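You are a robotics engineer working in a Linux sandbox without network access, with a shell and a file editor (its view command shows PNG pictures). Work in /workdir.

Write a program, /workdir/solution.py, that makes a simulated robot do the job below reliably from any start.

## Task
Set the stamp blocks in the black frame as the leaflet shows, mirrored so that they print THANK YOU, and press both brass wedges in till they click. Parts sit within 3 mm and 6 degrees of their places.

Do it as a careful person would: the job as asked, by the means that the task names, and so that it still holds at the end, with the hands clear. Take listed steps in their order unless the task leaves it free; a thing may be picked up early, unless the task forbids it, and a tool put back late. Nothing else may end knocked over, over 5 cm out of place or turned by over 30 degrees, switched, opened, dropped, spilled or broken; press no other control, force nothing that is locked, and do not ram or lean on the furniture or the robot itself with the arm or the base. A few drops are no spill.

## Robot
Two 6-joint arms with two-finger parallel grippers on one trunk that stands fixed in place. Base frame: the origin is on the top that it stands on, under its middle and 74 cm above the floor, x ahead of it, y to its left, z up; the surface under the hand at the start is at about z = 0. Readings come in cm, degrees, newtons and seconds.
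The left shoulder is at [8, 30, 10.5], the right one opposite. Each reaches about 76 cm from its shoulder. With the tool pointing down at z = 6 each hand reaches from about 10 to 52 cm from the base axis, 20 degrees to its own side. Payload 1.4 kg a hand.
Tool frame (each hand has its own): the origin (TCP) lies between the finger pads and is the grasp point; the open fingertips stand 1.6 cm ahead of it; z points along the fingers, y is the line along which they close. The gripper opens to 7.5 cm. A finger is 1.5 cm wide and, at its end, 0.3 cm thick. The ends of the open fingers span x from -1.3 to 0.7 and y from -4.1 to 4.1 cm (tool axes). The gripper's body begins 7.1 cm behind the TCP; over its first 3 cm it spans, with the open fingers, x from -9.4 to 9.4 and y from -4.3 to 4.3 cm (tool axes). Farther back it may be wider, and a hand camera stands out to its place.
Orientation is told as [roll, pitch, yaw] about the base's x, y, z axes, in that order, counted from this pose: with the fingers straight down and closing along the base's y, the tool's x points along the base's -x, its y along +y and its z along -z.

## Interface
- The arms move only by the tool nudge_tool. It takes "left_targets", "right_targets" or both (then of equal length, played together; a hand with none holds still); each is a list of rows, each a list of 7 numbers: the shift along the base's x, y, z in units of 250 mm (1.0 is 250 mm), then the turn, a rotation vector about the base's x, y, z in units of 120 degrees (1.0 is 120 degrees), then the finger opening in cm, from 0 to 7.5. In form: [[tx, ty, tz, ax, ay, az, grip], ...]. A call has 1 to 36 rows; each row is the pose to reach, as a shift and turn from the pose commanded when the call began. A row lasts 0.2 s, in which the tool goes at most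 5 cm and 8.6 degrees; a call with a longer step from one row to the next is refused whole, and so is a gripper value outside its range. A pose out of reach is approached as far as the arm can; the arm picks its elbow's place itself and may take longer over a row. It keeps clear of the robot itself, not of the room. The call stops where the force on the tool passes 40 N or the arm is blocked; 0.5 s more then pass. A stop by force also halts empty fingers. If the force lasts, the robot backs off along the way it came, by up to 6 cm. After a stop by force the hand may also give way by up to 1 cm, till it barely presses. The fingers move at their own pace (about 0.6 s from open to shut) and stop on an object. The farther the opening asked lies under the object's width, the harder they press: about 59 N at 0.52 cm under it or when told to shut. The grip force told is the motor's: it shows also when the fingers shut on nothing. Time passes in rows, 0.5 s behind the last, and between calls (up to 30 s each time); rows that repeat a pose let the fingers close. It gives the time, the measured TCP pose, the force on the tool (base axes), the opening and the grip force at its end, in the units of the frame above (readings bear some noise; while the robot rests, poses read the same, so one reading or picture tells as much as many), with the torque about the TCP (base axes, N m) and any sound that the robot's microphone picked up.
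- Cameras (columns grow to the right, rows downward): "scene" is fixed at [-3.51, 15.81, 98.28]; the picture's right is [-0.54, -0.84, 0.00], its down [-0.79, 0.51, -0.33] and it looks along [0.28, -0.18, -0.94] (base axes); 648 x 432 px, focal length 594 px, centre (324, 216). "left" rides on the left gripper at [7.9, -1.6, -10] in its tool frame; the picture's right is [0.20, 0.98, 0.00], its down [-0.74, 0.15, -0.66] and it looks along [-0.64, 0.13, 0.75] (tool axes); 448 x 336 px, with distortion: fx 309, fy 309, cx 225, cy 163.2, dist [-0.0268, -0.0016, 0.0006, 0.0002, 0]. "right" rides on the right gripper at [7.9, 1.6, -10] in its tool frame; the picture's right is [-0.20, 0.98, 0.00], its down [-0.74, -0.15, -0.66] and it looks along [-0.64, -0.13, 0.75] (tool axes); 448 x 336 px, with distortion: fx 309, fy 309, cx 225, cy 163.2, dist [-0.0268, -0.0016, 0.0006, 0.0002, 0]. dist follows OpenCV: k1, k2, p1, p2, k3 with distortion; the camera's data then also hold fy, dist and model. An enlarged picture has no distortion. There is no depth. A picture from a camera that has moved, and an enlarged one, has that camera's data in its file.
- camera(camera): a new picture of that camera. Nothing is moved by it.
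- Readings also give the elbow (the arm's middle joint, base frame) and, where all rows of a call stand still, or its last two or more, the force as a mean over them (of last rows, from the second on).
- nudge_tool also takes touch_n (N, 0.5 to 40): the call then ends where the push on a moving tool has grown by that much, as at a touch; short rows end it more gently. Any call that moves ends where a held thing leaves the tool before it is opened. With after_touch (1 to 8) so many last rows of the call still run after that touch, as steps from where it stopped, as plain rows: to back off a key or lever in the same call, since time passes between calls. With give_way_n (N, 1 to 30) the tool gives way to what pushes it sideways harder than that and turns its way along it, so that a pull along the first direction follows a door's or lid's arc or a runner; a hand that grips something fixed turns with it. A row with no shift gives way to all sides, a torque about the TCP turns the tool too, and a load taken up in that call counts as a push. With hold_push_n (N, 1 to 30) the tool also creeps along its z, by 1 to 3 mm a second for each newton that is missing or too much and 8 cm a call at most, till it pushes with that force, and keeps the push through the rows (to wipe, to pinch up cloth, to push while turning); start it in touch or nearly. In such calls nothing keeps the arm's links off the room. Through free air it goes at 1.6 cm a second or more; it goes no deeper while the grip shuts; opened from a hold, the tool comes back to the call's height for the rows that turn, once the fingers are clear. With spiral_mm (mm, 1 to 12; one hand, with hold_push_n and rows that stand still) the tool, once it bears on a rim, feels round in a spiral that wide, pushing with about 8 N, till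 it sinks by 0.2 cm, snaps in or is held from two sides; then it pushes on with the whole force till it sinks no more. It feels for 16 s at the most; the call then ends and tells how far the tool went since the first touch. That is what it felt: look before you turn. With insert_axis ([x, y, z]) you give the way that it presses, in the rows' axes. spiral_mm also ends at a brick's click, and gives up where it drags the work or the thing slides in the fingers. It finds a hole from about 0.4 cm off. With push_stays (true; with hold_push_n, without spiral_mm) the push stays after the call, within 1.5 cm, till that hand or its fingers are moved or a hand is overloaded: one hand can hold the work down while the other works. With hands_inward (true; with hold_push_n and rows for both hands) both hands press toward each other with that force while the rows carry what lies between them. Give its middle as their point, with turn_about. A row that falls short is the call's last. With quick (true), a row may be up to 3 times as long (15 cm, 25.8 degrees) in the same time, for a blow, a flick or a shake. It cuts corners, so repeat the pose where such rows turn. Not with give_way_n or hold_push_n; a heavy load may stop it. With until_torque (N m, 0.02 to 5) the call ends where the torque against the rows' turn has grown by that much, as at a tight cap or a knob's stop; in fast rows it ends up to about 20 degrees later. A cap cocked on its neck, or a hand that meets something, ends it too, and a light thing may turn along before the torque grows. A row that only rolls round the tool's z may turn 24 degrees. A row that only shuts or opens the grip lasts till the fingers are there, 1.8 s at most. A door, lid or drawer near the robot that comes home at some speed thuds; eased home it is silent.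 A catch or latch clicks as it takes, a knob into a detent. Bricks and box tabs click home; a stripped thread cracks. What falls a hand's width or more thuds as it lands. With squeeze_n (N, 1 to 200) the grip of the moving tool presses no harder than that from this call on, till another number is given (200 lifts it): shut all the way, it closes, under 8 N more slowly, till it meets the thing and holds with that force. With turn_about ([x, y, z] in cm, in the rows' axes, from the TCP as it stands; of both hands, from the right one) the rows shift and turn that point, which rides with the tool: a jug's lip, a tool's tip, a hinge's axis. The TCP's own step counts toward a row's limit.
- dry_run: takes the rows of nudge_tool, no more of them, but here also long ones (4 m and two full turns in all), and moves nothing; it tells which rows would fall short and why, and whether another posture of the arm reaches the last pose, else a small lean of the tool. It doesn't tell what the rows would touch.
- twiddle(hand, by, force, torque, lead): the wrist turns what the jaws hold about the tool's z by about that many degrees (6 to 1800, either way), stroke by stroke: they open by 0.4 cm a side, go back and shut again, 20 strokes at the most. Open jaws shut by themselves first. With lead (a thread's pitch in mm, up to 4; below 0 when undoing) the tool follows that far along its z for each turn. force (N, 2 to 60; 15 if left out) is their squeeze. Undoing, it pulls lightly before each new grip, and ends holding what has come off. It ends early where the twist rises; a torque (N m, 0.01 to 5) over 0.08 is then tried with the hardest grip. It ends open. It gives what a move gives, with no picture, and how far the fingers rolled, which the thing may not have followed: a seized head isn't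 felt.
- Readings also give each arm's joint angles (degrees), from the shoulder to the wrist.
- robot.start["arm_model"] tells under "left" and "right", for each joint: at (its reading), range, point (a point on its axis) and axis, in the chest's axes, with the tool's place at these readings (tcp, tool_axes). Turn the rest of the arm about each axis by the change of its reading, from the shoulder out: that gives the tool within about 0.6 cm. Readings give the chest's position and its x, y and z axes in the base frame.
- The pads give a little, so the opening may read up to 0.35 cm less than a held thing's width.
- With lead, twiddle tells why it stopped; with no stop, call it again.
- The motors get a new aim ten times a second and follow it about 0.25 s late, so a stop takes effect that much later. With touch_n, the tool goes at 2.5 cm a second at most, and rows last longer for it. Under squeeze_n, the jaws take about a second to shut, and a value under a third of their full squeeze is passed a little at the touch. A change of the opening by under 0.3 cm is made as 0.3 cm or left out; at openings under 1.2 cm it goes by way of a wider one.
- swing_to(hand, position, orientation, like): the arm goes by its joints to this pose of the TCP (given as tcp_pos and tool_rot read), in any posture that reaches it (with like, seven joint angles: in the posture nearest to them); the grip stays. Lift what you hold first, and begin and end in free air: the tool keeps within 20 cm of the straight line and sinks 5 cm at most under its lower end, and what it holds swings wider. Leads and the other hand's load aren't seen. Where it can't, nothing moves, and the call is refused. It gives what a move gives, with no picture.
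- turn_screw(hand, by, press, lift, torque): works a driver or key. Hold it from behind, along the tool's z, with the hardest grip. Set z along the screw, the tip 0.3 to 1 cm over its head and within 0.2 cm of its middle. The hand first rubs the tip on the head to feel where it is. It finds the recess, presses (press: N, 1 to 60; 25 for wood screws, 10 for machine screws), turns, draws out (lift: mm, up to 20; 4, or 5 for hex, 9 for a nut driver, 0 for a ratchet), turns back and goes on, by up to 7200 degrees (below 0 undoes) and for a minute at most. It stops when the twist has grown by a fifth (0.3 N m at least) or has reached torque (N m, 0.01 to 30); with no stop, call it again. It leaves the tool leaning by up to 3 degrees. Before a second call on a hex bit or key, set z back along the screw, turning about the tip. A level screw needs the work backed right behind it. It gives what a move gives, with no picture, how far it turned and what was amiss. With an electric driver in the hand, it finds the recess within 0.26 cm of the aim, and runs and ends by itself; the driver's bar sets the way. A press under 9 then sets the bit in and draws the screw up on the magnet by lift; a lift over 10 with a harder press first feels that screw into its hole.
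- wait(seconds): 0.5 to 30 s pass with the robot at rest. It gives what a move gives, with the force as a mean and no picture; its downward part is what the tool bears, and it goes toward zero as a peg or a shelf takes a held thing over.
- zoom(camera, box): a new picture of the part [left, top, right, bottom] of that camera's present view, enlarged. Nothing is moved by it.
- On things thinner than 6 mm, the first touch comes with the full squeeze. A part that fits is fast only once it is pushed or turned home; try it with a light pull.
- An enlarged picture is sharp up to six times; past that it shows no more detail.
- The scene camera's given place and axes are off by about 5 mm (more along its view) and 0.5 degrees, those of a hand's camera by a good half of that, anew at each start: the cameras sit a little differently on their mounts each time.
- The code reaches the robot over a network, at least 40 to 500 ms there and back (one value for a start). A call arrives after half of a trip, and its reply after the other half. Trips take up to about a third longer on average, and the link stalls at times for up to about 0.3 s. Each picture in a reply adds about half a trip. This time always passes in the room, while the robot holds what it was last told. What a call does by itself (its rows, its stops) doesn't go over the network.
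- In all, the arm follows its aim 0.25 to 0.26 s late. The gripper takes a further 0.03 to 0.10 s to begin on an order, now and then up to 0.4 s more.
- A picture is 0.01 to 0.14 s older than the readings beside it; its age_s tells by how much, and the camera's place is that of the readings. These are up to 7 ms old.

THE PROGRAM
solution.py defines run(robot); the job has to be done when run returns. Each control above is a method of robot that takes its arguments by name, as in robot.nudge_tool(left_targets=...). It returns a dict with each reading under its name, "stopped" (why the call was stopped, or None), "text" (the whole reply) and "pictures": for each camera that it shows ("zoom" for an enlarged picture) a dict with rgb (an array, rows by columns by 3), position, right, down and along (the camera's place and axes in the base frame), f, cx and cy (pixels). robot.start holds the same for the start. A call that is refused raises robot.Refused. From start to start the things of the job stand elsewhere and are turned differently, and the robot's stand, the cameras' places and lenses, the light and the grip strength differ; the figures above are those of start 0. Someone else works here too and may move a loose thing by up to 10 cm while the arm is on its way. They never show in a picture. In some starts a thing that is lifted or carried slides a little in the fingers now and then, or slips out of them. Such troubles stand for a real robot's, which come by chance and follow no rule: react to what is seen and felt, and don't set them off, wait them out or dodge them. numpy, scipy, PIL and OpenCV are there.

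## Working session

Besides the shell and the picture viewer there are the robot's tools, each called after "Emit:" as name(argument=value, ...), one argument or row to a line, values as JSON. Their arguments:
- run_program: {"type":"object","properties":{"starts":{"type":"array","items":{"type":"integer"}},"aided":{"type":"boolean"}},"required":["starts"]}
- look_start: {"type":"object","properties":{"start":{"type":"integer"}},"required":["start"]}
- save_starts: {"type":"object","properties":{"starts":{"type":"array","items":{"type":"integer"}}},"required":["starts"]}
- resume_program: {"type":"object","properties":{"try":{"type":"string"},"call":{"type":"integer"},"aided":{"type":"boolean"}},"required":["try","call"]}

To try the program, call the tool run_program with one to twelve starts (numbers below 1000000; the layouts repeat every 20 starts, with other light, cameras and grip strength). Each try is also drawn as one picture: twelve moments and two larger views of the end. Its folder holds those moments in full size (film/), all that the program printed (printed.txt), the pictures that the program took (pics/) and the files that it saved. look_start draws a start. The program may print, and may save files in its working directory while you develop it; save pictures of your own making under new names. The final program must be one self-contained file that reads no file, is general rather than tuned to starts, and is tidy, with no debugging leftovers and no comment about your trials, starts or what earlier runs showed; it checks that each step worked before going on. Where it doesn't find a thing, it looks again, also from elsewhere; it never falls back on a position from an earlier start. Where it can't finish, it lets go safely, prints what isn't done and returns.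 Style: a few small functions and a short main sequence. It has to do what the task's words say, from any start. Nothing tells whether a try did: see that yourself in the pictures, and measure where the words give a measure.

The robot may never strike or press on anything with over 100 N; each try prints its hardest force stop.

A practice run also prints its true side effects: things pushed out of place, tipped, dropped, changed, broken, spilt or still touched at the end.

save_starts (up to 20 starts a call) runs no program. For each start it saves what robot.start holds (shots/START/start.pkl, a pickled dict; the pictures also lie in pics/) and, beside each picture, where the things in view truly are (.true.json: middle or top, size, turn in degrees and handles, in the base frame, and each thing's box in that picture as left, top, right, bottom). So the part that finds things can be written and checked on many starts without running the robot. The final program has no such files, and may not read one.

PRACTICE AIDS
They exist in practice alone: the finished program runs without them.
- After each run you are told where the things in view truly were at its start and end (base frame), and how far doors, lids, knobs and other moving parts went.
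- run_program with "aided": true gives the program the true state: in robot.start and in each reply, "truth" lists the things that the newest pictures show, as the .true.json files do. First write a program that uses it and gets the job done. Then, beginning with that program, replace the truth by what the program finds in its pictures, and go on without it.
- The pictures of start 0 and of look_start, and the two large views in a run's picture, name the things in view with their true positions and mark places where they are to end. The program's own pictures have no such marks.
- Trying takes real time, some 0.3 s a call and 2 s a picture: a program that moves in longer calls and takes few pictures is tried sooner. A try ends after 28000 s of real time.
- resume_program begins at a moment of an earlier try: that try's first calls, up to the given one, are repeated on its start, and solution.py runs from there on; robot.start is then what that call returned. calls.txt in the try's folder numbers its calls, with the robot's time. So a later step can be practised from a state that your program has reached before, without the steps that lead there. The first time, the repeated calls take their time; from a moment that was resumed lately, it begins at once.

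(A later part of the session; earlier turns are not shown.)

View /workdir/runs/002_start1/pics/000_scene.png

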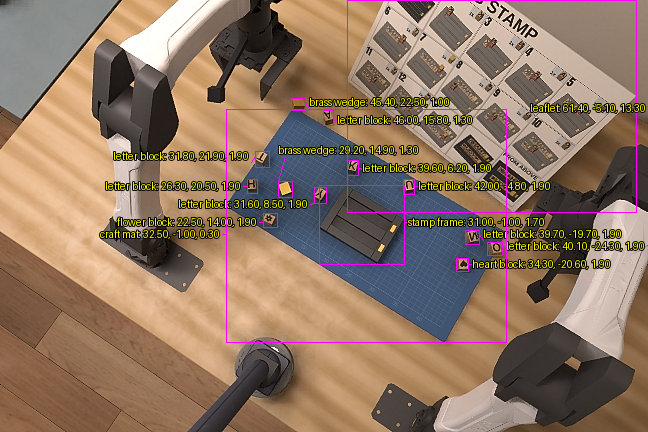

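```bash
cd /workdir; python3 -c "
import json,pickle
for i in range(20):
    t=json.load(open(f'shots/{i}/pics/000_scene.true.json'))
    s=pickle.load(open(f'shots/{i}/start.pkl','rb'))
    p=s['pictures']['scene']
    print('==',i,p['position'],p['along'],p['f'],s['left_tcp_pos'],s['right_tcp_pos'],s['chest position'])
    for o in t['things']:
        print('   ',o['name'],o['centre'],o['size'],o['yaw'],o['tilt'],o['foot_top_z'], {k:v for k,v in o.items() if k not in('name','centre','size','yaw','tilt','foot_top_z','box')} or '')
"
```

```text
== 0 [-3.51 15.81 98.28] [ 0.2808 -0.1799 -0.9428] 593.5 [39.85, 29.62, 11.21] [39.89, -29.66, 11.91] [0.0, -0.0, 10.49]
    letter block [36.7, -5.6, 1.9] [1.6, 2.0, 2.6] -54.0 0 [0.6, 3.2] 
    letter block [34.1, 2.4, 1.9] [1.6, 2.0, 2.6] -87.0 0 [0.6, 3.2] 
    letter block [43.3, -20.1, 1.3] [1.6, 2.0, 2.6] 151.0 0 [0.0, 2.6] 
    letter block [18.1, -0.9, 1.9] [1.6, 2.0, 2.6] 25.0 0 [0.6, 3.2] 
    letter block [21.8, 18.0, 1.9] [1.6, 2.0, 2.6] -170.0 0 [0.6, 3.2] 
    flower block [27.5, -24.1, 1.9] [1.6, 2.0, 2.6] 175.0 0 [0.6, 3.2] 
    letter block [33.0, 9.8, 1.9] [1.6, 2.0, 2.6] 106.0 0 [0.6, 3.2] 
    letter block [34.0, -23.9, 1.9] [1.6, 2.0, 2.6] -107.0 0 [0.6, 3.2] 
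    letter block [18.5, 4.7, 1.9] [1.6, 2.0, 2.6] 103.0 0 [0.6, 3.2] 
    heart block [12.7, -16.4, 0.8] [1.6, 2.0, 2.6] -3.0 90 [0.0, 1.6] 
    brass wedge [18.1, 13.7, 1.3] [1.3, 2.0, 2.3] 66.0 90 [0.6, 1.9] 
    brass wedge [28.5, 22.5, 1.3] [1.3, 2.0, 2.3] 24.0 90 [0.6, 1.9] 
    leaflet [55.8, 7.2, 13.3] [42.0, 19.3, 26.5] -97.0 0 [0.0, 26.5] 
    craft mat [27.5, -1.0, 0.3] [48.0, 24.0, 0.6] -90.0 0 [0.0, 0.6] 
    stamp frame [26.0, -1.0, 1.7] [12.6, 9.6, 2.2] -90.0 0 [0.6, 2.8] 
== 1 [10.27 -5.89 97.57] [ 0.1946  0.1226 -0.9732] 526.0 [39.89, 29.66, 11.34] [39.64, -29.63, 12.08] [-0.01, -0.02, 10.49]
    letter block [39.6, 6.2, 1.9] [1.6, 2.0, 2.6] 109.0 0 [0.6, 3.2] 
    letter block [39.7, -19.7, 1.9] [1.6, 2.0, 2.6] 135.0 0 [0.6, 3.2] 
    letter block [46.0, 15.8, 1.3] [1.6, 2.0, 2.6] 139.0 0 [0.0, 2.6] 
    letter block [26.3, 20.5, 1.9] [1.6, 2.0, 2.6] -53.0 0 [0.6, 3.2] 
    letter block [31.8, 21.9, 1.9] [1.6, 2.0, 2.6] 94.0 0 [0.6, 3.2] 
    flower block [22.5, 14.0, 1.9] [1.6, 2.0, 2.6] 8.0 0 [0.6, 3.2] 
    letter block [42.0, -4.8, 1.9] [1.6, 2.0, 2.6] 131.0 0 [0.6, 3.2] 
    letter block [40.1, -24.3, 1.9] [1.6, 2.0, 2.6] 131.0 0 [0.6, 3.2] 
    letter block [31.6, 8.5, 1.9] [1.6, 2.0, 2.6] 92.0 0 [0.6, 3.2] 
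    heart block [34.3, -20.6, 1.9] [1.6, 2.0, 2.6] 125.0 0 [0.6, 3.2] 
    brass wedge [45.4, 22.5, 1.0] [1.3, 2.0, 2.3] -13.0 69 [-0.3, 2.2] 
    brass wedge [29.2, 14.9, 1.3] [1.3, 2.0, 2.3] 54.0 90 [0.6, 1.9] 
    stamp frame [31.0, -1.0, 1.7] [12.6, 9.6, 2.2] -90.0 0 [0.6, 2.8] 
    craft mat [32.5, -1.0, 0.3] [48.0, 24.0, 0.6] -90.0 0 [0.0, 0.6] 
    leaflet [61.4, -5.1, 13.3] [42.0, 19.3, 26.5] -99.0 0 [0.0, 26.5] 
== 2 [  3.36 -46.07  85.74] [ 0.1803  0.5696 -0.8019] 573.6 [39.72, 29.64, 11.2] [39.84, -29.66, 11.91] [-0.02, -0.0, 10.49]
    letter block [34.8, 3.8, 1.9] [1.6, 2.0, 2.6] 37.0 0 [0.6, 3.2] 
    letter block [42.9, 20.1, 1.3] [1.6, 2.0, 2.6] 135.0 0 [0.0, 2.6] 
    letter block [43.2, 10.7, 1.3] [1.6, 2.0, 2.6] -52.0 0 [0.0, 2.6] 
    letter block [13.2, 24.6, 0.8] [1.6, 2.0, 2.6] 157.0 90 [0.0, 1.6] 
    letter block [24.8, 16.9, 1.9] [1.6, 2.0, 2.6] -23.0 0 [0.6, 3.2] 
    flower block [16.1, -13.1, 1.9] [1.6, 2.0, 2.6] -89.0 0 [0.6, 3.2] 
    letter block [29.6, 24.6, 1.9] [1.6, 2.0, 2.6] 93.0 0 [0.6, 3.2] 
    letter block [24.0, -9.1, 1.9] [1.6, 2.0, 2.6] 175.0 0 [0.6, 3.2] 
    brass wedge [14.6, 28.4, 0.9] [1.3, 2.0, 2.3] 157.0 90 [0.0, 1.9] 
    brass wedge [38.8, 28.6, 1.0] [1.3, 2.0, 2.3] 90.0 73 [-0.2, 2.3] 
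    leaflet [57.9, 8.4, 13.3] [42.0, 19.3, 26.5] -84.0 0 [0.0, 26.5] 
    craft mat [27.5, 4.0, 0.3] [48.0, 24.0, 0.6] -90.0 0 [0.0, 0.6] 
    stamp frame [26.0, 4.0, 1.7] [12.6, 9.6, 2.2] -90.0 0 [0.6, 2.8] 
== 3 [ -1.34 -40.83  83.47] [ 0.3034  0.4876 -0.8186] 577.2 [39.92, 29.62, 10.94] [39.82, -29.65, 11.91] [0.01, -0.02, 10.49]
    letter block [37.2, 8.7, 1.9] [1.6, 2.0, 2.6] -63.0 0 [0.6, 3.2] 
    letter block [35.0, -1.0, 1.9] [1.6, 2.0, 2.6] 116.0 0 [0.6, 3.2] 
    letter block [38.5, 23.9, 1.9] [1.6, 2.0, 2.6] -89.0 0 [0.6, 3.2] 
    letter block [18.0, -6.0, 1.9] [1.6, 2.0, 2.6] 35.0 0 [0.6, 3.2] 
    letter block [33.9, 26.9, 1.9] [1.6, 2.0, 2.6] 22.0 0 [0.6, 3.2] 
    flower block [25.9, -13.7, 1.9] [1.6, 2.0, 2.6] 106.0 0 [0.6, 3.2] 
    letter block [32.9, -7.7, 1.9] [1.6, 2.0, 2.6] -47.0 0 [0.6, 3.2] 
    letter block [23.8, -4.8, 1.9] [1.6, 2.0, 2.6] 10.0 0 [0.6, 3.2] 
    heart block [22.2, -12.8, 1.9] [1.6, 2.0, 2.6] 97.0 0 [0.6, 3.2] 
    brass wedge [16.9, 15.9, 1.3] [1.3, 2.0, 2.3] 99.0 90 [0.6, 1.9] 
    brass wedge [20.2, 12.5, 1.3] [1.3, 2.0, 2.3] -88.0 90 [0.6, 1.9] 
    leaflet [58.4, 8.3, 13.3] [42.0, 19.3, 26.5] -79.0 0 [0.0, 26.5] 
    craft mat [27.5, 4.0, 0.3] [48.0, 24.0, 0.6] -90.0 0 [0.0, 0.6] 
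    stamp frame [26.0, 4.0, 1.7] [12.6, 9.6, 2.2] -90.0 0 [0.6, 2.8] 
== 4 [ -4.92  24.92 128.38] [ 0.2951 -0.2092 -0.9323] 593.5 [39.75, 29.59, 11.01] [39.91, -29.64, 11.66] [-0.01, -0.02, 10.49]
    letter block [41.2, -13.1, 1.9] [1.6, 2.0, 2.6] 42.0 0 [0.6, 3.2] 
    letter block [47.2, -13.0, 1.0] [1.6, 2.0, 2.6] 80.0 90 [0.0, 2.0] 
    letter block [42.5, 8.7, 1.9] [1.6, 2.0, 2.6] 45.0 0 [0.6, 3.2] 
    letter block [27.1, 10.9, 1.9] [1.6, 2.0, 2.6] 62.0 0 [0.6, 3.2] 
    letter block [23.4, -2.5, 1.9] [1.6, 2.0, 2.6] -93.0 0 [0.6, 3.2] 
    flower block [25.9, 4.1, 1.9] [1.6, 2.0, 2.6] -41.0 0 [0.6, 3.2] 
    letter block [47.9, 4.0, 1.3] [1.6, 2.0, 2.6] -53.0 0 [0.0, 2.6] 
    letter block [26.4, -20.5, 1.9] [1.6, 2.0, 2.6] -141.0 0 [0.6, 3.2] 
    letter block [40.2, -32.2, 1.0] [1.6, 2.0, 2.6] 168.0 90 [0.0, 2.0] 
    heart block [32.9, 4.9, 1.9] [1.6, 2.0, 2.6] -153.0 0 [0.6, 3.2] 
    brass wedge [21.9, 8.3, 1.3] [1.3, 2.0, 2.3] -13.0 90 [0.6, 1.9] 
    brass wedge [39.4, 19.2, 0.9] [1.3, 2.0, 2.3] 30.0 90 [0.0, 1.7] 
    stamp frame [31.0, -6.0, 1.7] [12.6, 9.6, 2.2] -90.0 0 [0.6, 2.8] 
    craft mat [32.5, -6.0, 0.3] [48.0, 24.0, 0.6] -90.0 0 [0.0, 0.6] 
    leaflet [63.7, -1.9, 13.3] [42.0, 19.3, 26.5] -88.0 0 [0.0, 26.5] 
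== 5 [-3.01 19.95 95.78] [ 0.3395 -0.3138 -0.8867] 589.0 [39.79, 29.64, 11.19] [39.85, -29.66, 11.92] [0.0, -0.01, 10.49]
    letter block [41.6, -18.6, 1.3] [1.6, 2.0, 2.6] 87.0 0 [0.0, 2.6] 
    letter block [38.6, -4.2, 1.9] [1.6, 2.0, 2.6] 6.0 0 [0.6, 3.2] 
    letter block [35.5, 1.9, 1.9] [1.6, 2.0, 2.6] 166.0 0 [0.6, 3.2] 
    letter block [18.8, -8.8, 1.9] [1.6, 2.0, 2.6] -99.0 0 [0.6, 3.2] 
    letter block [36.3, 20.1, 1.0] [1.6, 2.0, 2.6] -19.0 90 [0.0, 2.0] 
    flower block [15.6, 10.9, 1.9] [1.6, 2.0, 2.6] 103.0 0 [0.6, 3.2] 
    letter block [34.3, -2.0, 1.9] [1.6, 2.0, 2.6] 129.0 0 [0.6, 3.2] 
    letter block [28.2, 10.5, 1.9] [1.6, 2.0, 2.6] 130.0 0 [0.6, 3.2] 
    letter block [26.4, -24.4, 1.9] [1.6, 2.0, 2.6] 110.0 0 [0.6, 3.2] 
    heart block [38.2, -28.8, 1.9] [1.6, 2.0, 2.6] 77.0 0 [0.6, 3.2] 
    brass wedge [16.3, 5.5, 1.3] [1.3, 2.0, 2.3] -144.0 90 [0.6, 1.9] 
    brass wedge [26.0, 18.5, 1.1] [1.3, 2.0, 2.3] 112.0 90 [0.0, 2.2] 
    leaflet [56.6, -6.0, 13.3] [42.0, 19.3, 26.5] -94.0 0 [0.0, 26.5] 
    craft mat [27.5, -6.0, 0.3] [48.0, 24.0, 0.6] -90.0 0 [0.0, 0.6] 
    stamp frame [26.0, -6.0, 1.7] [12.6, 9.6, 2.2] -90.0 0 [0.6, 2.8] 
== 6 [-7.900e+00  9.000e-02  9.439e+01] [ 0.33   -0.0084 -0.944 ] 571.6 [39.89, 29.61, 12.4] [39.7, -29.72, 12.57] [0.01, 0.0, 10.49]
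    letter block [37.4, -12.0, 1.3] [1.6, 2.0, 2.6] -106.0 0 [0.0, 2.6] 
    letter block [32.2, 10.4, 1.9] [1.6, 2.0, 2.6] 139.0 0 [0.6, 3.2] 
    letter block [30.3, -2.6, 1.9] [1.6, 2.0, 2.6] -24.0 0 [0.6, 3.2] 
    letter block [20.3, 18.4, 1.9] [1.6, 2.0, 2.6] 122.0 0 [0.6, 3.2] 
    letter block [15.7, 22.7, 1.9] [1.6, 2.0, 2.6] -129.0 0 [0.6, 3.2] 
    flower block [7.9, -18.2, 1.0] [1.6, 2.0, 2.6] 97.0 90 [0.0, 2.0] 
    letter block [27.0, 7.8, 1.9] [1.6, 2.0, 2.6] -102.0 0 [0.6, 3.2] 
    letter block [16.7, -10.0, 1.9] [1.6, 2.0, 2.6] -51.0 0 [0.6, 3.2] 
    letter block [21.5, -24.1, 1.9] [1.6, 2.0, 2.6] 169.0 0 [0.6, 3.2] 
    heart block [31.9, -26.6, 0.8] [1.6, 2.0, 2.6] 135.0 90 [0.0, 1.6] 
    brass wedge [11.4, 20.1, 1.3] [1.3, 2.0, 2.3] -142.0 90 [0.6, 1.9] 
    brass wedge [15.0, 11.7, 1.3] [1.3, 2.0, 2.3] -45.0 90 [0.6, 1.9] 
    leaflet [52.8, -2.9, 13.3] [42.0, 19.3, 26.5] -98.0 0 [0.0, 26.5] 
    craft mat [22.5, -1.0, 0.3] [48.0, 24.0, 0.6] -90.0 0 [0.0, 0.6] 
    stamp frame [21.0, -1.0, 1.7] [12.6, 9.6, 2.2] -90.0 0 [0.6, 2.8] 
== 7 [ 11.29 -18.72  99.28] [ 0.1767  0.2462 -0.953 ] 593.5 [39.85, 29.64, 11.21] [39.87, -29.69, 11.89] [0.0, 0.0, 10.48]
    letter block [46.9, -18.5, 1.3] [1.6, 2.0, 2.6] 177.0 0 [0.0, 2.6] 
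    letter block [41.4, -15.2, 1.9] [1.6, 2.0, 2.6] -136.0 0 [0.6, 3.2] 
    letter block [42.9, 6.6, 1.9] [1.6, 2.0, 2.6] 43.0 0 [0.6, 3.2] 
    letter block [20.9, 18.5, 1.9] [1.6, 2.0, 2.6] 156.0 0 [0.6, 3.2] 
    letter block [32.8, 21.8, 1.9] [1.6, 2.0, 2.6] -125.0 0 [0.6, 3.2] 
    flower block [29.8, 14.3, 1.9] [1.6, 2.0, 2.6] 69.0 0 [0.6, 3.2] 
    letter block [40.1, 14.4, 1.9] [1.6, 2.0, 2.6] -81.0 0 [0.6, 3.2] 
    letter block [39.7, -26.3, 1.5] [1.6, 2.0, 2.6] 10.0 21 [0.0, 3.1] 
    letter block [27.1, 9.6, 1.9] [1.6, 2.0, 2.6] 87.0 0 [0.6, 3.2] 
    heart block [31.5, -9.7, 1.9] [1.6, 2.0, 2.6] 2.0 0 [0.6, 3.2] 
    brass wedge [44.5, 21.4, 1.3] [1.3, 2.0, 2.3] -1.0 90 [0.6, 1.9] 
    brass wedge [24.9, 21.3, 1.3] [1.3, 2.0, 2.3] -145.0 90 [0.6, 1.9] 
    leaflet [60.1, -7.8, 13.3] [42.0, 19.3, 26.5] -87.0 0 [0.0, 26.5] 
    stamp frame [31.0, -1.0, 1.7] [12.6, 9.6, 2.2] -90.0 0 [0.6, 2.8] 
    craft mat [32.5, -1.0, 0.3] [48.0, 24.0, 0.6] -90.0 0 [0.0, 0.6] 
== 8 [-25.17  46.7   66.39] [ 0.6078 -0.5168 -0.6029] 593.5 [39.7, 29.61, 11.24] [39.85, -29.62, 11.91] [-0.01, 0.01, 10.51]
    letter block [34.1, -9.0, 1.9] [1.6, 2.0, 2.6] -162.0 0 [0.6, 3.2] 
    letter block [36.8, -16.3, 1.9] [1.6, 2.0, 2.6] 163.0 0 [0.6, 3.2] 
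    letter block [37.5, -20.0, 1.9] [1.6, 2.0, 2.6] 86.0 0 [0.6, 3.2] 
    letter block [29.1, 14.1, 1.9] [1.6, 2.0, 2.6] -17.0 0 [0.6, 3.2] 
    letter block [23.1, 14.2, 1.9] [1.6, 2.0, 2.6] -87.0 0 [0.6, 3.2] 
    flower block [25.2, -10.6, 1.9] [1.6, 2.0, 2.6] -27.0 0 [0.6, 3.2] 
    letter block [36.0, 14.6, 1.9] [1.6, 2.0, 2.6] 62.0 0 [0.6, 3.2] 
    letter block [18.6, -6.8, 1.9] [1.6, 2.0, 2.6] -44.0 0 [0.6, 3.2] 
    letter block [31.6, -26.6, 0.8] [1.6, 2.0, 2.6] 141.0 90 [0.0, 1.6] 
    heart block [27.1, 9.0, 1.9] [1.6, 2.0, 2.6] -61.0 0 [0.6, 3.2] 
    brass wedge [14.6, 10.5, 1.0] [1.3, 2.0, 2.3] 180.0 79 [-0.1, 2.1] 
    leaflet [55.6, -10.7, 13.3] [42.0, 19.3, 26.5] -78.0 0 [0.0, 26.5] 
    craft mat [27.5, -1.0, 0.3] [48.0, 24.0, 0.6] -90.0 0 [0.0, 0.6] 
    stamp frame [26.0, -1.0, 1.7] [12.6, 9.6, 2.2] -90.0 0 [0.6, 2.8] 
== 9 [ -5.37 -40.34  78.25] [ 0.4041  0.5617 -0.7219] 593.5 [39.72, 29.67, 10.99] [39.8, -29.65, 11.67] [-0.0, 0.0, 10.5]
    letter block [45.4, 22.3, 1.3] [1.6, 2.0, 2.6] -3.0 0 [0.0, 2.6] 
    letter block [38.7, -0.3, 1.9] [1.6, 2.0, 2.6] -179.0 0 [0.6, 3.2] 
    letter block [46.1, -4.5, 1.0] [1.6, 2.0, 2.6] 111.0 90 [0.0, 2.0] 
    letter block [25.3, 13.3, 1.9] [1.6, 2.0, 2.6] 171.0 0 [0.6, 3.2] 
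    letter block [21.3, 25.2, 1.9] [1.6, 2.0, 2.6] 76.0 0 [0.6, 3.2] 
    flower block [36.7, -18.8, 1.9] [1.6, 2.0, 2.6] -52.0 0 [0.6, 3.2] 
    letter block [41.8, 3.7, 1.9] [1.6, 2.0, 2.6] -57.0 0 [0.6, 3.2] 
    letter block [30.2, 16.5, 1.9] [1.6, 2.0, 2.6] 62.0 0 [0.6, 3.2] 
    letter block [26.3, -11.1, 1.9] [1.6, 2.0, 2.6] -30.0 0 [0.6, 3.2] 
    brass wedge [23.4, 2.6, 1.3] [1.3, 2.0, 2.3] 109.0 90 [0.6, 1.9] 
    brass wedge [26.7, 29.4, 0.8] [1.3, 2.0, 2.3] 74.0 66 [-0.3, 1.8] 
    craft mat [32.5, 4.0, 0.3] [48.0, 24.0, 0.6] -90.0 0 [0.0, 0.6] 
    stamp frame [31.0, 4.0, 1.7] [12.6, 9.6, 2.2] -90.0 0 [0.6, 2.8] 
    leaflet [61.5, -2.8, 13.3] [42.0, 19.3, 26.5] -99.0 0 [0.0, 26.5] 
== 10 [-15.04  38.8   80.54] [ 0.4492 -0.4216 -0.7877] 588.2 [39.56, 29.63, 11.31] [39.87, -29.64, 11.89] [0.01, 0.02, 10.48]
    letter block [41.4, 9.8, 1.3] [1.6, 2.0, 2.6] -45.0 0 [0.0, 2.6] 
    letter block [37.6, -19.5, 1.9] [1.6, 2.0, 2.6] 94.0 0 [0.6, 3.2] 
    letter block [38.3, -9.2, 1.9] [1.6, 2.0, 2.6] 6.0 0 [0.6, 3.2] 
    letter block [23.8, 9.9, 1.9] [1.6, 2.0, 2.6] -19.0 0 [0.6, 3.2] 
    letter block [23.4, 18.9, 1.9] [1.6, 2.0, 2.6] 116.0 0 [0.6, 3.2] 
    flower block [13.7, -18.2, 0.8] [1.6, 2.0, 2.6] 130.0 90 [0.0, 1.6] 
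    letter block [35.3, -0.1, 1.9] [1.6, 2.0, 2.6] 179.0 0 [0.6, 3.2] 
    letter block [34.7, -23.2, 1.9] [1.6, 2.0, 2.6] 26.0 0 [0.6, 3.2] 
    letter block [25.7, -27.8, 0.8] [1.6, 2.0, 2.6] 83.0 90 [0.0, 1.6] 
    heart block [18.8, -3.3, 1.9] [1.6, 2.0, 2.6] 9.0 0 [0.6, 3.2] 
    brass wedge [14.9, 22.3, 1.1] [1.3, 2.0, 2.3] -151.0 90 [0.0, 2.2] 
    brass wedge [28.2, 11.6, 1.3] [1.3, 2.0, 2.3] -33.0 90 [0.6, 1.9] 
    leaflet [55.3, -2.4, 13.3] [42.0, 19.3, 26.5] -93.0 0 [0.0, 26.5] 
    craft mat [27.5, -1.0, 0.3] [48.0, 24.0, 0.6] -90.0 0 [0.0, 0.6] 
    stamp frame [26.0, -1.0, 1.7] [12.6, 9.6, 2.2] -90.0 0 [0.6, 2.8] 
== 11 [-19.07  24.81  83.02] [ 0.4829 -0.3726 -0.7924] 593.5 [39.84, 29.62, 11.21] [39.84, -29.64, 11.92] [0.0, 0.0, 10.5]
    letter block [31.1, -27.8, 1.9] [1.6, 2.0, 2.6] -116.0 0 [0.6, 3.2] 
    letter block [34.0, -14.7, 1.9] [1.6, 2.0, 2.6] 87.0 0 [0.6, 3.2] 
    letter block [33.2, -22.0, 1.9] [1.6, 2.0, 2.6] 125.0 0 [0.6, 3.2] 
    letter block [18.5, -3.5, 1.9] [1.6, 2.0, 2.6] -157.0 0 [0.6, 3.2] 
    letter block [13.6, 11.0, 0.8] [1.6, 2.0, 2.6] -108.0 90 [0.0, 1.6] 
    flower block [22.1, -20.5, 1.9] [1.6, 2.0, 2.6] 93.0 0 [0.6, 3.2] 
    letter block [38.6, -12.2, 1.9] [1.6, 2.0, 2.6] 142.0 0 [0.6, 3.2] 
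    letter block [13.5, -23.9, 1.0] [1.6, 2.0, 2.6] 70.0 90 [0.0, 2.0] 
    letter block [16.8, -29.3, 1.9] [1.6, 2.0, 2.6] 110.0 0 [0.6, 3.2] 
    heart block [27.3, -26.7, 1.9] [1.6, 2.0, 2.6] -1.0 0 [0.6, 3.2] 
    brass wedge [23.4, -27.1, 1.3] [1.3, 2.0, 2.3] 160.0 90 [0.6, 1.9] 
    brass wedge [35.1, 13.4, 1.1] [1.3, 2.0, 2.3] 90.0 118 [0.0, 2.3] 
    craft mat [27.5, -11.0, 0.3] [48.0, 24.0, 0.6] -90.0 0 [0.0, 0.6] 
    stamp frame [26.0, -11.0, 1.7] [12.6, 9.6, 2.2] -90.0 0 [0.6, 2.8] 
    leaflet [56.7, -1.4, 13.3] [42.0, 19.3, 26.5] -74.0 0 [0.0, 26.5] 
== 12 [ -9.2  -37.82  85.69] [ 0.3796  0.4785 -0.7918] 593.5 [39.82, 29.59, 11.29] [39.76, -29.65, 11.99] [0.01, -0.02, 10.51]
    letter block [40.5, -19.0, 1.9] [1.6, 2.0, 2.6] -41.0 0 [0.6, 3.2] 
    letter block [46.8, 9.4, 1.0] [1.6, 2.0, 2.6] 84.0 90 [0.0, 2.0] 
    letter block [43.6, -2.3, 1.9] [1.6, 2.0, 2.6] 101.0 0 [0.6, 3.2] 
    letter block [24.2, 26.2, 0.8] [1.6, 2.0, 2.6] 17.0 90 [0.0, 1.6] 
    letter block [28.8, 21.3, 1.9] [1.6, 2.0, 2.6] -166.0 0 [0.6, 3.2] 
    flower block [41.7, -23.8, 1.9] [1.6, 2.0, 2.6] 108.0 0 [0.6, 3.2] 
    letter block [38.8, 0.6, 1.9] [1.6, 2.0, 2.6] -146.0 0 [0.6, 3.2] 
    letter block [22.5, -11.0, 1.9] [1.6, 2.0, 2.6] 96.0 0 [0.6, 3.2] 
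    letter block [18.7, 13.1, 1.0] [1.6, 2.0, 2.6] -88.0 90 [0.0, 2.0] 
    heart block [31.1, -10.4, 1.9] [1.6, 2.0, 2.6] 9.0 0 [0.6, 3.2] 
    brass wedge [26.1, -16.7, 1.3] [1.3, 2.0, 2.3] 84.0 90 [0.6, 1.9] 
    brass wedge [29.7, 11.6, 1.3] [1.3, 2.0, 2.3] -177.0 90 [0.6, 1.9] 
    stamp frame [31.0, -1.0, 1.7] [12.6, 9.6, 2.2] -90.0 0 [0.6, 2.8] 
    craft mat [32.5, -1.0, 0.3] [48.0, 24.0, 0.6] -90.0 0 [0.0, 0.6] 
    leaflet [63.0, -5.7, 13.3] [42.0, 19.3, 26.5] -100.0 0 [0.0, 26.5] 
== 13 [ 7.65 -5.07 95.72] [ 0.2355  0.0265 -0.9715] 524.3 [39.75, 29.65, 11.28] [39.88, -29.67, 11.89] [-0.0, 0.01, 10.48]
    letter block [40.6, 1.5, 1.9] [1.6, 2.0, 2.6] 143.0 0 [0.6, 3.2] 
    letter block [47.8, -15.2, 0.8] [1.6, 2.0, 2.6] 84.0 90 [0.0, 1.6] 
    letter block [35.3, -10.5, 1.9] [1.6, 2.0, 2.6] 135.0 0 [0.6, 3.2] 
    letter block [34.1, 8.3, 1.9] [1.6, 2.0, 2.6] 32.0 0 [0.6, 3.2] 
    letter block [39.1, 27.4, 1.3] [1.6, 2.0, 2.6] 72.0 0 [0.0, 2.6] 
    flower block [42.0, -24.9, 1.9] [1.6, 2.0, 2.6] 137.0 0 [0.6, 3.2] 
    letter block [46.7, 13.3, 1.3] [1.6, 2.0, 2.6] -116.0 0 [0.0, 2.6] 
    letter block [23.3, 11.8, 1.9] [1.6, 2.0, 2.6] -10.0 0 [0.6, 3.2] 
    letter block [31.6, -22.1, 1.9] [1.6, 2.0, 2.6] -9.0 0 [0.6, 3.2] 
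    heart block [28.0, -15.3, 1.9] [1.6, 2.0, 2.6] 81.0 0 [0.6, 3.2] 
    brass wedge [29.4, 24.1, 0.9] [1.3, 2.0, 2.3] 90.0 82 [-0.1, 2.0] 
    brass wedge [23.3, -10.1, 1.3] [1.3, 2.0, 2.3] 69.0 90 [0.6, 1.9] 
    stamp frame [31.0, -1.0, 1.7] [12.6, 9.6, 2.2] -90.0 0 [0.6, 2.8] 
    craft mat [32.5, -1.0, 0.3] [48.0, 24.0, 0.6] -90.0 0 [0.0, 0.6] 
    leaflet [59.6, -0.3, 13.3] [42.0, 19.3, 26.5] -91.0 0 [0.0, 26.5] 
== 14 [-10.53 -37.93  79.86] [ 0.3733  0.4751 -0.7968] 577.6 [39.39, 29.64, 11.31] [39.91, -29.66, 11.9] [-0.01, 0.0, 10.51]
    letter block [38.6, 10.1, 1.9] [1.6, 2.0, 2.6] 140.0 0 [0.6, 3.2] 
    letter block [40.4, 5.0, 1.6] [1.6, 2.0, 2.6] -127.0 21 [0.0, 3.3] 
    letter block [40.9, -7.7, 1.3] [1.6, 2.0, 2.6] 174.0 0 [0.0, 2.6] 
    letter block [24.8, 16.2, 1.9] [1.6, 2.0, 2.6] -95.0 0 [0.6, 3.2] 
    letter block [21.0, -18.9, 1.9] [1.6, 2.0, 2.6] -113.0 0 [0.6, 3.2] 
    flower block [17.4, 6.0, 1.9] [1.6, 2.0, 2.6] 162.0 0 [0.6, 3.2] 
    letter block [39.3, -13.5, 1.9] [1.6, 2.0, 2.6] -116.0 0 [0.6, 3.2] 
    letter block [16.2, -20.8, 1.9] [1.6, 2.0, 2.6] 81.0 0 [0.6, 3.2] 
    heart block [27.3, -17.7, 1.9] [1.6, 2.0, 2.6] -79.0 0 [0.6, 3.2] 
    brass wedge [24.3, 8.5, 1.3] [1.3, 2.0, 2.3] 37.0 90 [0.6, 1.9] 
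    brass wedge [19.3, 17.2, 1.3] [1.3, 2.0, 2.3] 16.0 90 [0.6, 1.9] 
    craft mat [27.5, -6.0, 0.3] [48.0, 24.0, 0.6] -90.0 0 [0.0, 0.6] 
    stamp frame [26.0, -6.0, 1.7] [12.6, 9.6, 2.2] -90.0 0 [0.6, 2.8] 
    leaflet [55.1, -0.6, 13.3] [42.0, 19.3, 26.5] -96.0 0 [0.0, 26.5] 
== 15 [-3.39  9.41 97.91] [ 0.3062 -0.1254 -0.9437] 536.8 [39.96, 29.64, 10.3] [40.04, -29.6, 11.98] [0.0, -0.0, 10.48]
    letter block [36.3, -15.9, 1.9] [1.6, 2.0, 2.6] 74.0 0 [0.6, 3.2] 
    letter block [34.9, 5.8, 1.9] [1.6, 2.0, 2.6] -143.0 0 [0.6, 3.2] 
    letter block [45.5, -25.5, 1.3] [1.6, 2.0, 2.6] -173.0 0 [0.0, 2.6] 
    letter block [23.5, 5.9, 1.9] [1.6, 2.0, 2.6] 130.0 0 [0.6, 3.2] 
    letter block [21.6, -20.2, 1.9] [1.6, 2.0, 2.6] -178.0 0 [0.6, 3.2] 
    flower block [31.1, -18.2, 1.9] [1.6, 2.0, 2.6] -92.0 0 [0.6, 3.2] 
    letter block [40.2, 6.1, 1.9] [1.6, 2.0, 2.6] -175.0 0 [0.6, 3.2] 
    letter block [23.8, -9.9, 1.9] [1.6, 2.0, 2.6] 33.0 0 [0.6, 3.2] 
    letter block [44.9, -31.8, 0.8] [1.6, 2.0, 2.6] -78.0 90 [0.0, 1.6] 
    heart block [26.4, -22.4, 1.9] [1.6, 2.0, 2.6] -20.0 0 [0.6, 3.2] 
    brass wedge [28.6, 7.6, 1.3] [1.3, 2.0, 2.3] -68.0 90 [0.6, 1.9] 
    brass wedge [31.2, 16.3, 1.3] [1.3, 2.0, 2.3] 133.0 90 [0.6, 1.9] 
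    stamp frame [31.0, -6.0, 1.7] [12.6, 9.6, 2.2] -90.0 0 [0.6, 2.8] 
    craft mat [32.5, -6.0, 0.3] [48.0, 24.0, 0.6] -90.0 0 [0.0, 0.6] 
    leaflet [61.8, -0.2, 13.3] [42.0, 19.3, 26.5] -100.0 0 [0.0, 26.5] 
== 16 [-11.03 -40.92  78.68] [ 0.395   0.5643 -0.7249] 593.5 [39.83, 29.63, 11.61] [39.49, -29.64, 12.3] [0.02, 0.01, 10.5]
    letter block [40.6, -10.5, 1.9] [1.6, 2.0, 2.6] 28.0 0 [0.6, 3.2] 
    letter block [43.8, -3.5, 1.9] [1.6, 2.0, 2.6] -32.0 0 [0.6, 3.2] 
    letter block [36.3, 18.3, 1.9] [1.6, 2.0, 2.6] 93.0 0 [0.6, 3.2] 
    letter block [27.5, 35.1, 1.0] [1.6, 2.0, 2.6] 24.0 90 [0.0, 2.0] 
    letter block [18.4, 30.3, 1.0] [1.6, 2.0, 2.6] 82.0 90 [0.0, 2.0] 
    flower block [28.3, -7.4, 1.9] [1.6, 2.0, 2.6] -33.0 0 [0.6, 3.2] 
    letter block [42.5, 15.2, 1.9] [1.6, 2.0, 2.6] 48.0 0 [0.6, 3.2] 
    letter block [31.2, 22.3, 1.9] [1.6, 2.0, 2.6] -74.0 0 [0.6, 3.2] 
    letter block [18.3, -6.8, 0.8] [1.6, 2.0, 2.6] -157.0 90 [0.0, 1.6] 
    heart block [32.8, -13.6, 1.9] [1.6, 2.0, 2.6] -107.0 0 [0.6, 3.2] 
    brass wedge [20.0, -0.8, 1.1] [1.3, 2.0, 2.3] -175.0 90 [0.0, 2.2] 
    brass wedge [24.2, 24.0, 1.3] [1.3, 2.0, 2.3] 88.0 90 [0.6, 1.9] 
    stamp frame [31.0, 9.0, 1.7] [12.6, 9.6, 2.2] -90.0 0 [0.6, 2.8] 
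    craft mat [32.5, 9.0, 0.3] [48.0, 24.0, 0.6] -90.0 0 [0.0, 0.6] 
    leaflet [61.6, 9.0, 13.3] [42.0, 19.3, 26.5] -91.0 0 [0.0, 26.5] 
== 17 [-46.35  85.2   49.17] [ 0.6619 -0.693  -0.2857] 593.5 [39.85, 29.65, 10.83] [40.07, -29.62, 11.67] [0.0, -0.0, 10.51]
    letter block [39.3, -6.9, 1.9] [1.6, 2.0, 2.6] -173.0 0 [0.6, 3.2] 
    letter block [42.4, -22.6, 1.9] [1.6, 2.0, 2.6] 109.0 0 [0.6, 3.2] 
    letter block [31.0, 20.5, 1.9] [1.6, 2.0, 2.6] -152.0 0 [0.6, 3.2] 
    flower block [33.1, -24.6, 1.9] [1.6, 2.0, 2.6] 21.0 0 [0.6, 3.2] 
    letter block [39.1, 17.3, 1.9] [1.6, 2.0, 2.6] -177.0 0 [0.6, 3.2] 
    letter block [22.9, -11.6, 1.9] [1.6, 2.0, 2.6] -83.0 0 [0.6, 3.2] 
    letter block [23.5, -18.9, 1.9] [1.6, 2.0, 2.6] -29.0 0 [0.6, 3.2] 
    heart block [28.0, -18.6, 1.9] [1.6, 2.0, 2.6] 30.0 0 [0.6, 3.2] 
    brass wedge [24.3, 22.3, 1.3] [1.3, 2.0, 2.3] 20.0 90 [0.6, 1.9] 
    brass wedge [33.7, -11.7, 1.3] [1.3, 2.0, 2.3] -42.0 90 [0.6, 1.9] 
    stamp frame [31.0, -1.0, 1.7] [12.6, 9.6, 2.2] -90.0 0 [0.6, 2.8] 
    craft mat [32.5, -1.0, 0.3] [48.0, 24.0, 0.6] -90.0 0 [0.0, 0.6] 
    leaflet [59.3, 3.5, 13.3] [42.0, 19.3, 26.5] -87.0 0 [0.0, 26.5] 
== 18 [-28.83 -44.12  68.79] [ 0.5722  0.5243 -0.6306] 593.5 [39.78, 29.63, 12.19] [39.79, -29.67, 12.59] [0.01, -0.01, 10.52]
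    letter block [32.8, -7.8, 1.9] [1.6, 2.0, 2.6] 162.0 0 [0.6, 3.2] 
    letter block [28.6, 7.6, 1.9] [1.6, 2.0, 2.6] 159.0 0 [0.6, 3.2] 
    letter block [31.1, 15.2, 1.9] [1.6, 2.0, 2.6] 114.0 0 [0.6, 3.2] 
    letter block [18.2, 16.7, 1.9] [1.6, 2.0, 2.6] -112.0 0 [0.6, 3.2] 
    letter block [16.9, 11.8, 1.9] [1.6, 2.0, 2.6] 19.0 0 [0.6, 3.2] 
    flower block [18.3, -9.5, 1.9] [1.6, 2.0, 2.6] -86.0 0 [0.6, 3.2] 
    letter block [37.1, -3.1, 1.3] [1.6, 2.0, 2.6] -142.0 0 [0.0, 2.6] 
    letter block [23.7, 18.0, 1.9] [1.6, 2.0, 2.6] 97.0 0 [0.6, 3.2] 
    letter block [15.0, -11.2, 1.9] [1.6, 2.0, 2.6] 173.0 0 [0.6, 3.2] 
    brass wedge [20.1, -18.7, 1.3] [1.3, 2.0, 2.3] -81.0 90 [0.6, 1.9] 
    brass wedge [10.6, 9.9, 1.3] [1.3, 2.0, 2.3] -145.0 90 [0.6, 1.9] 
    leaflet [52.0, 2.5, 13.3] [42.0, 19.3, 26.5] -96.0 0 [0.0, 26.5] 
    craft mat [22.5, -1.0, 0.3] [48.0, 24.0, 0.6] -90.0 0 [0.0, 0.6] 
    stamp frame [21.0, -1.0, 1.7] [12.6, 9.6, 2.2] -90.0 0 [0.6, 2.8] 
== 19 [ -2.9  -41.95  83.89] [ 0.3097  0.4995 -0.8091] 579.9 [39.44, 29.63, 11.32] [39.97, -29.67, 11.71] [0.02, 0.0, 10.5]
    letter block [33.6, 13.3, 1.9] [1.6, 2.0, 2.6] -79.0 0 [0.6, 3.2] 
    letter block [34.0, -4.0, 1.9] [1.6, 2.0, 2.6] 89.0 0 [0.6, 3.2] 
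    letter block [35.7, 9.0, 1.9] [1.6, 2.0, 2.6] -165.0 0 [0.6, 3.2] 
    letter block [26.0, 15.9, 1.9] [1.6, 2.0, 2.6] -16.0 0 [0.6, 3.2] 
    letter block [28.9, 8.3, 1.9] [1.6, 2.0, 2.6] 33.0 0 [0.6, 3.2] 
    flower block [25.4, -18.8, 1.9] [1.6, 2.0, 2.6] 73.0 0 [0.6, 3.2] 
    letter block [35.9, 17.0, 1.9] [1.6, 2.0, 2.6] -75.0 0 [0.6, 3.2] 
    letter block [18.6, -9.8, 1.9] [1.6, 2.0, 2.6] 168.0 0 [0.6, 3.2] 
    heart block [21.3, -14.9, 1.9] [1.6, 2.0, 2.6] -32.0 0 [0.6, 3.2] 
    brass wedge [15.1, -17.4, 1.1] [1.3, 2.0, 2.3] 180.0 73 [-0.2, 2.5] 
    brass wedge [27.3, 21.9, 1.3] [1.3, 2.0, 2.3] 143.0 90 [0.6, 1.9] 
    leaflet [53.1, 0.3, 13.3] [42.0, 19.3, 26.5] -85.0 0 [0.0, 26.5] 
    craft mat [27.5, -1.0, 0.3] [48.0, 24.0, 0.6] -90.0 0 [0.0, 0.6] 
    stamp frame [26.0, -1.0, 1.7] [12.6, 9.6, 2.2] -90.0 0 [0.6, 2.8] 
```

```bash
cd /workdir; cat > solution.py <<'EOF'
def run(robot):
    for box in ([0,0,330,220],[10,30,170,137],[160,0,320,107],[40,100,200,207],[170,60,330,167],[230,60,330,127],[266,170,374,262],[170,250,290,330],[290,225,370,285],[380,80,460,160]):
        r = robot.zoom(camera="scene", box=box)
        print(box, {k:(v.shape if k=='rgb' else v) for k,v in r['pictures']['zoom'].items()}, r['text'])
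EOF
```

```text
(no output)
```

Emit:
run_program(
  starts=[0],
)

```text
start 0: the program ran to its end; ended at 4 s after 10 calls; force stops 0; side effects: none; picture: runs/003_start0/film.png
truly, at the start (base frame, cm): letter block middle [36.7, -5.6, 1.9], turned -54.0 degrees; letter block middle [34.1, 2.4, 1.9], turned -87.0 degrees; letter block middle [43.3, -20.1, 1.3], turned 151.0 degrees; letter block middle [18.1, -0.9, 1.9], turned 25.0 degrees; letter block middle [21.8, 18.0, 1.9], turned -170.0 degrees; flower block middle [27.5, -24.1, 1.9], turned 175.0 degrees; letter block middle [33.0, 9.8, 1.9], turned 106.0 degrees; letter block middle [34.0, -23.9, 1.9], turned -107.0 degrees; letter block middle [18.5, 4.7, 1.9], turned 103.0 degrees; heart block middle [12.7, -16.4, 0.8], turned -3.0 degrees; brass wedge middle [18.1, 13.7, 1.3], turned 66.0 degrees; brass wedge middle [28.5, 22.5, 1.3], turned 24.0 degrees; leaflet middle [55.8, 7.2, 13.3], turned -97.0 degrees; craft mat middle [27.5, -1.0, 0.3], turned -90.0 degrees; stamp frame middle [26.0, -1.0, 1.7], turned -90.0 degrees
truly, at the end (base frame, cm): letter block middle [36.7, -5.6, 1.9], turned -54.0 degrees; letter block middle [34.1, 2.4, 1.9], turned -87.0 degrees; letter block middle [43.3, -20.1, 1.3], turned 151.0 degrees; letter block middle [18.1, -0.9, 1.9], turned 25.0 degrees; letter block middle [21.8, 18.0, 1.9], turned -170.0 degrees; flower block middle [27.5, -24.1, 1.9], turned 175.0 degrees; letter block middle [33.0, 9.8, 1.9], turned 106.0 degrees; letter block middle [34.0, -23.9, 1.9], turned -107.0 degrees; letter block middle [18.5, 4.7, 1.9], turned 103.0 degrees; heart block middle [12.7, -16.4, 0.8], turned -3.0 degrees; brass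 wedge middle [18.1, 13.7, 1.3], turned 66.0 degrees; brass wedge middle [28.5, 22.5, 1.3], turned 24.0 degrees; leaflet middle [55.8, 7.2, 13.3], turned -97.0 degrees; craft mat middle [27.5, -1.0, 0.3], turned -90.0 degrees; stamp frame middle [26.0, -1.0, 1.7], turned -90.0 degrees
ght': array([-0.5394, -0.8421,  0.    ]), 'down': array([-0.7939,  0.5085, -0.3335]), 'along': array([ 0.2808, -0.1799, -0.9428]), 'f': 2396.0, 'cx': 663.1, 'cy': 872.1, 'age_s': 0.047, 'rgb': (432, 648, 3)} 4.04 times; it has an f, cx and cy of its own
[40, 100, 200, 207] {'position': array([-3.51, 15.81, 98.28]), 'right': array([-0.5394, -0.8421,  0.    ]), 'down': array([-0.7939,  0.5085, -0.3335]), 'along': array([ 0.2808, -0.1799, -0.9428]), 'f': 2396.0, 'cx': 1147.6, 'cy': 468.3, 'age_s': 0.026, 'rgb': (432, 648, 3)} 4.04 times; it has an f, cx and cy of its own
[170, 60, 330, 167] {'position': array([-3.51, 15.81, 98.28]), 'right': array([-0.5394, -0.8421,  0.    ]), 'down': array([-0.7939,  0.5085, -0.3335]), 'along': array([ 0.2808, -0.1799, -0.9428]), 'f': 2396.0, 'cx': 622.8, 'cy': 629.8, 'age_s': 0.036, 'rgb': (432, 648, 3)} 4.04 times; it has an f, cx and cy of its own
[230, 60, 330, 127] {'position': array([-3.51, 15.81, 98.28]), 'right': array([-0.5394, -0.8421,  0.    ]), 'down': array([-0.7939,  0.5085, -0.3335]), 'along': array([ 0.2808, -0.1799, -0.9428]), 'f': 3826.5, 'cx': 607.7, 'cy': 1005.9, 'age_s': 0.035, 'rgb': (432, 648, 3)} 6.45 times; it has an f, cx and cy of its own
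[266, 170, 374, 262] {'position': array([-3.51, 15.81, 98.28]), 'right': array([-0.5394, -0.8421,  0.    ]), 'down': array([-0.7939,  0.5085, -0.3335]), 'along': array([ 0.2808, -0.1799, -0.9428]), 'f': 2786.7, 'cx': 342.8, 'cy': 216.0, 'age_s': 0.031, 'rgb': (432, 648, 3)} 4.70 times; it has an f, cx and cy of its own
[170, 250, 290, 330] {'position': array([-3.51, 15.81, 98.28]), 'right': array([-0.5394, -0.8421,  0.    ]), 'down': array([-0.7939,  0.5085, -0.3335]), 'along': array([ 0.2808, -0.1799, -0.9428]), 'f': 3204.7, 'cx': 831.6, 'cy': -183.6, 'age_s': 0.024, 'rgb': (432, 648, 3)} 5.40 times; it has an f, cx and cy of its own
[290, 225, 370, 285] {'position': array([-3.51, 15.81, 98.28]), 'right': array([-0.5394, -0.8421,  0.    ]), 'down': array([-0.7939,  0.5085, -0.3335]), 'along': array([ 0.2808, -0.1799, -0.9428]), 'f': 4272.9, 'cx': 280.8, 'cy': -64.8, 'age_s': 0.04, 'rgb': (432, 648, 3)} 7.20 times; it has an f, cx and cy of its own
[380, 80, 460, 160] {'position': array([-3.51, 15.81, 98.28]), 'right': array([-0.5394, -0.8421,  0.    ]), 'down': array([-0.7939,  0.5085, -0.3335]), 'along': array([ 0.2808, -0.1799, -0.9428]), 'f': 3204.7, 'cx': -194.4, 'cy': 734.4, 'age_s': 0.043, 'rgb': (432, 648, 3)} 5.40 times; it has an f, cx and cy of its own
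```

```bash
cd /workdir; ls runs/003_start0 runs/003_start0/*; cat runs/003_start0/calls.txt | head -20
```

```text
runs/003_start0/calls.txt
runs/003_start0/film.png
runs/003_start0/printed.txt
runs/003_start0/solution.py

runs/003_start0:
calls.txt
film
film.png
pics
printed.txt
solution.py

runs/003_start0/film:
00_0s.png
01_0s.png
02_0s.png
03_0s.png
04_0s.png
05_0s.png
06_4s.png
07_4s.png
08_4s.png
09_4s.png
10_4s.png
11_4s.png

runs/003_start0/pics:
000_left.json
000_left.png
000_right.json
000_right.png
000_scene.json
000_scene.png
001_zoom.json
001_zoom.png
002_zoom.json
002_zoom.png
003_zoom.json
003_zoom.png
004_zoom.json
004_zoom.png
005_zoom.json
005_zoom.png
006_zoom.json
006_zoom.png
007_zoom.json
007_zoom.png
008_zoom.json
008_zoom.png
009_zoom.json
009_zoom.png
010_zoom.json
010_zoom.png
1 0.2 s zoom
2 0.5 s zoom
3 0.9 s zoom
4 1.2 s zoom
5 1.7 s zoom
6 2.1 s zoom
7 2.5 s zoom
8 2.9 s zoom
9 3.2 s zoom
10 3.6 s zoom
```

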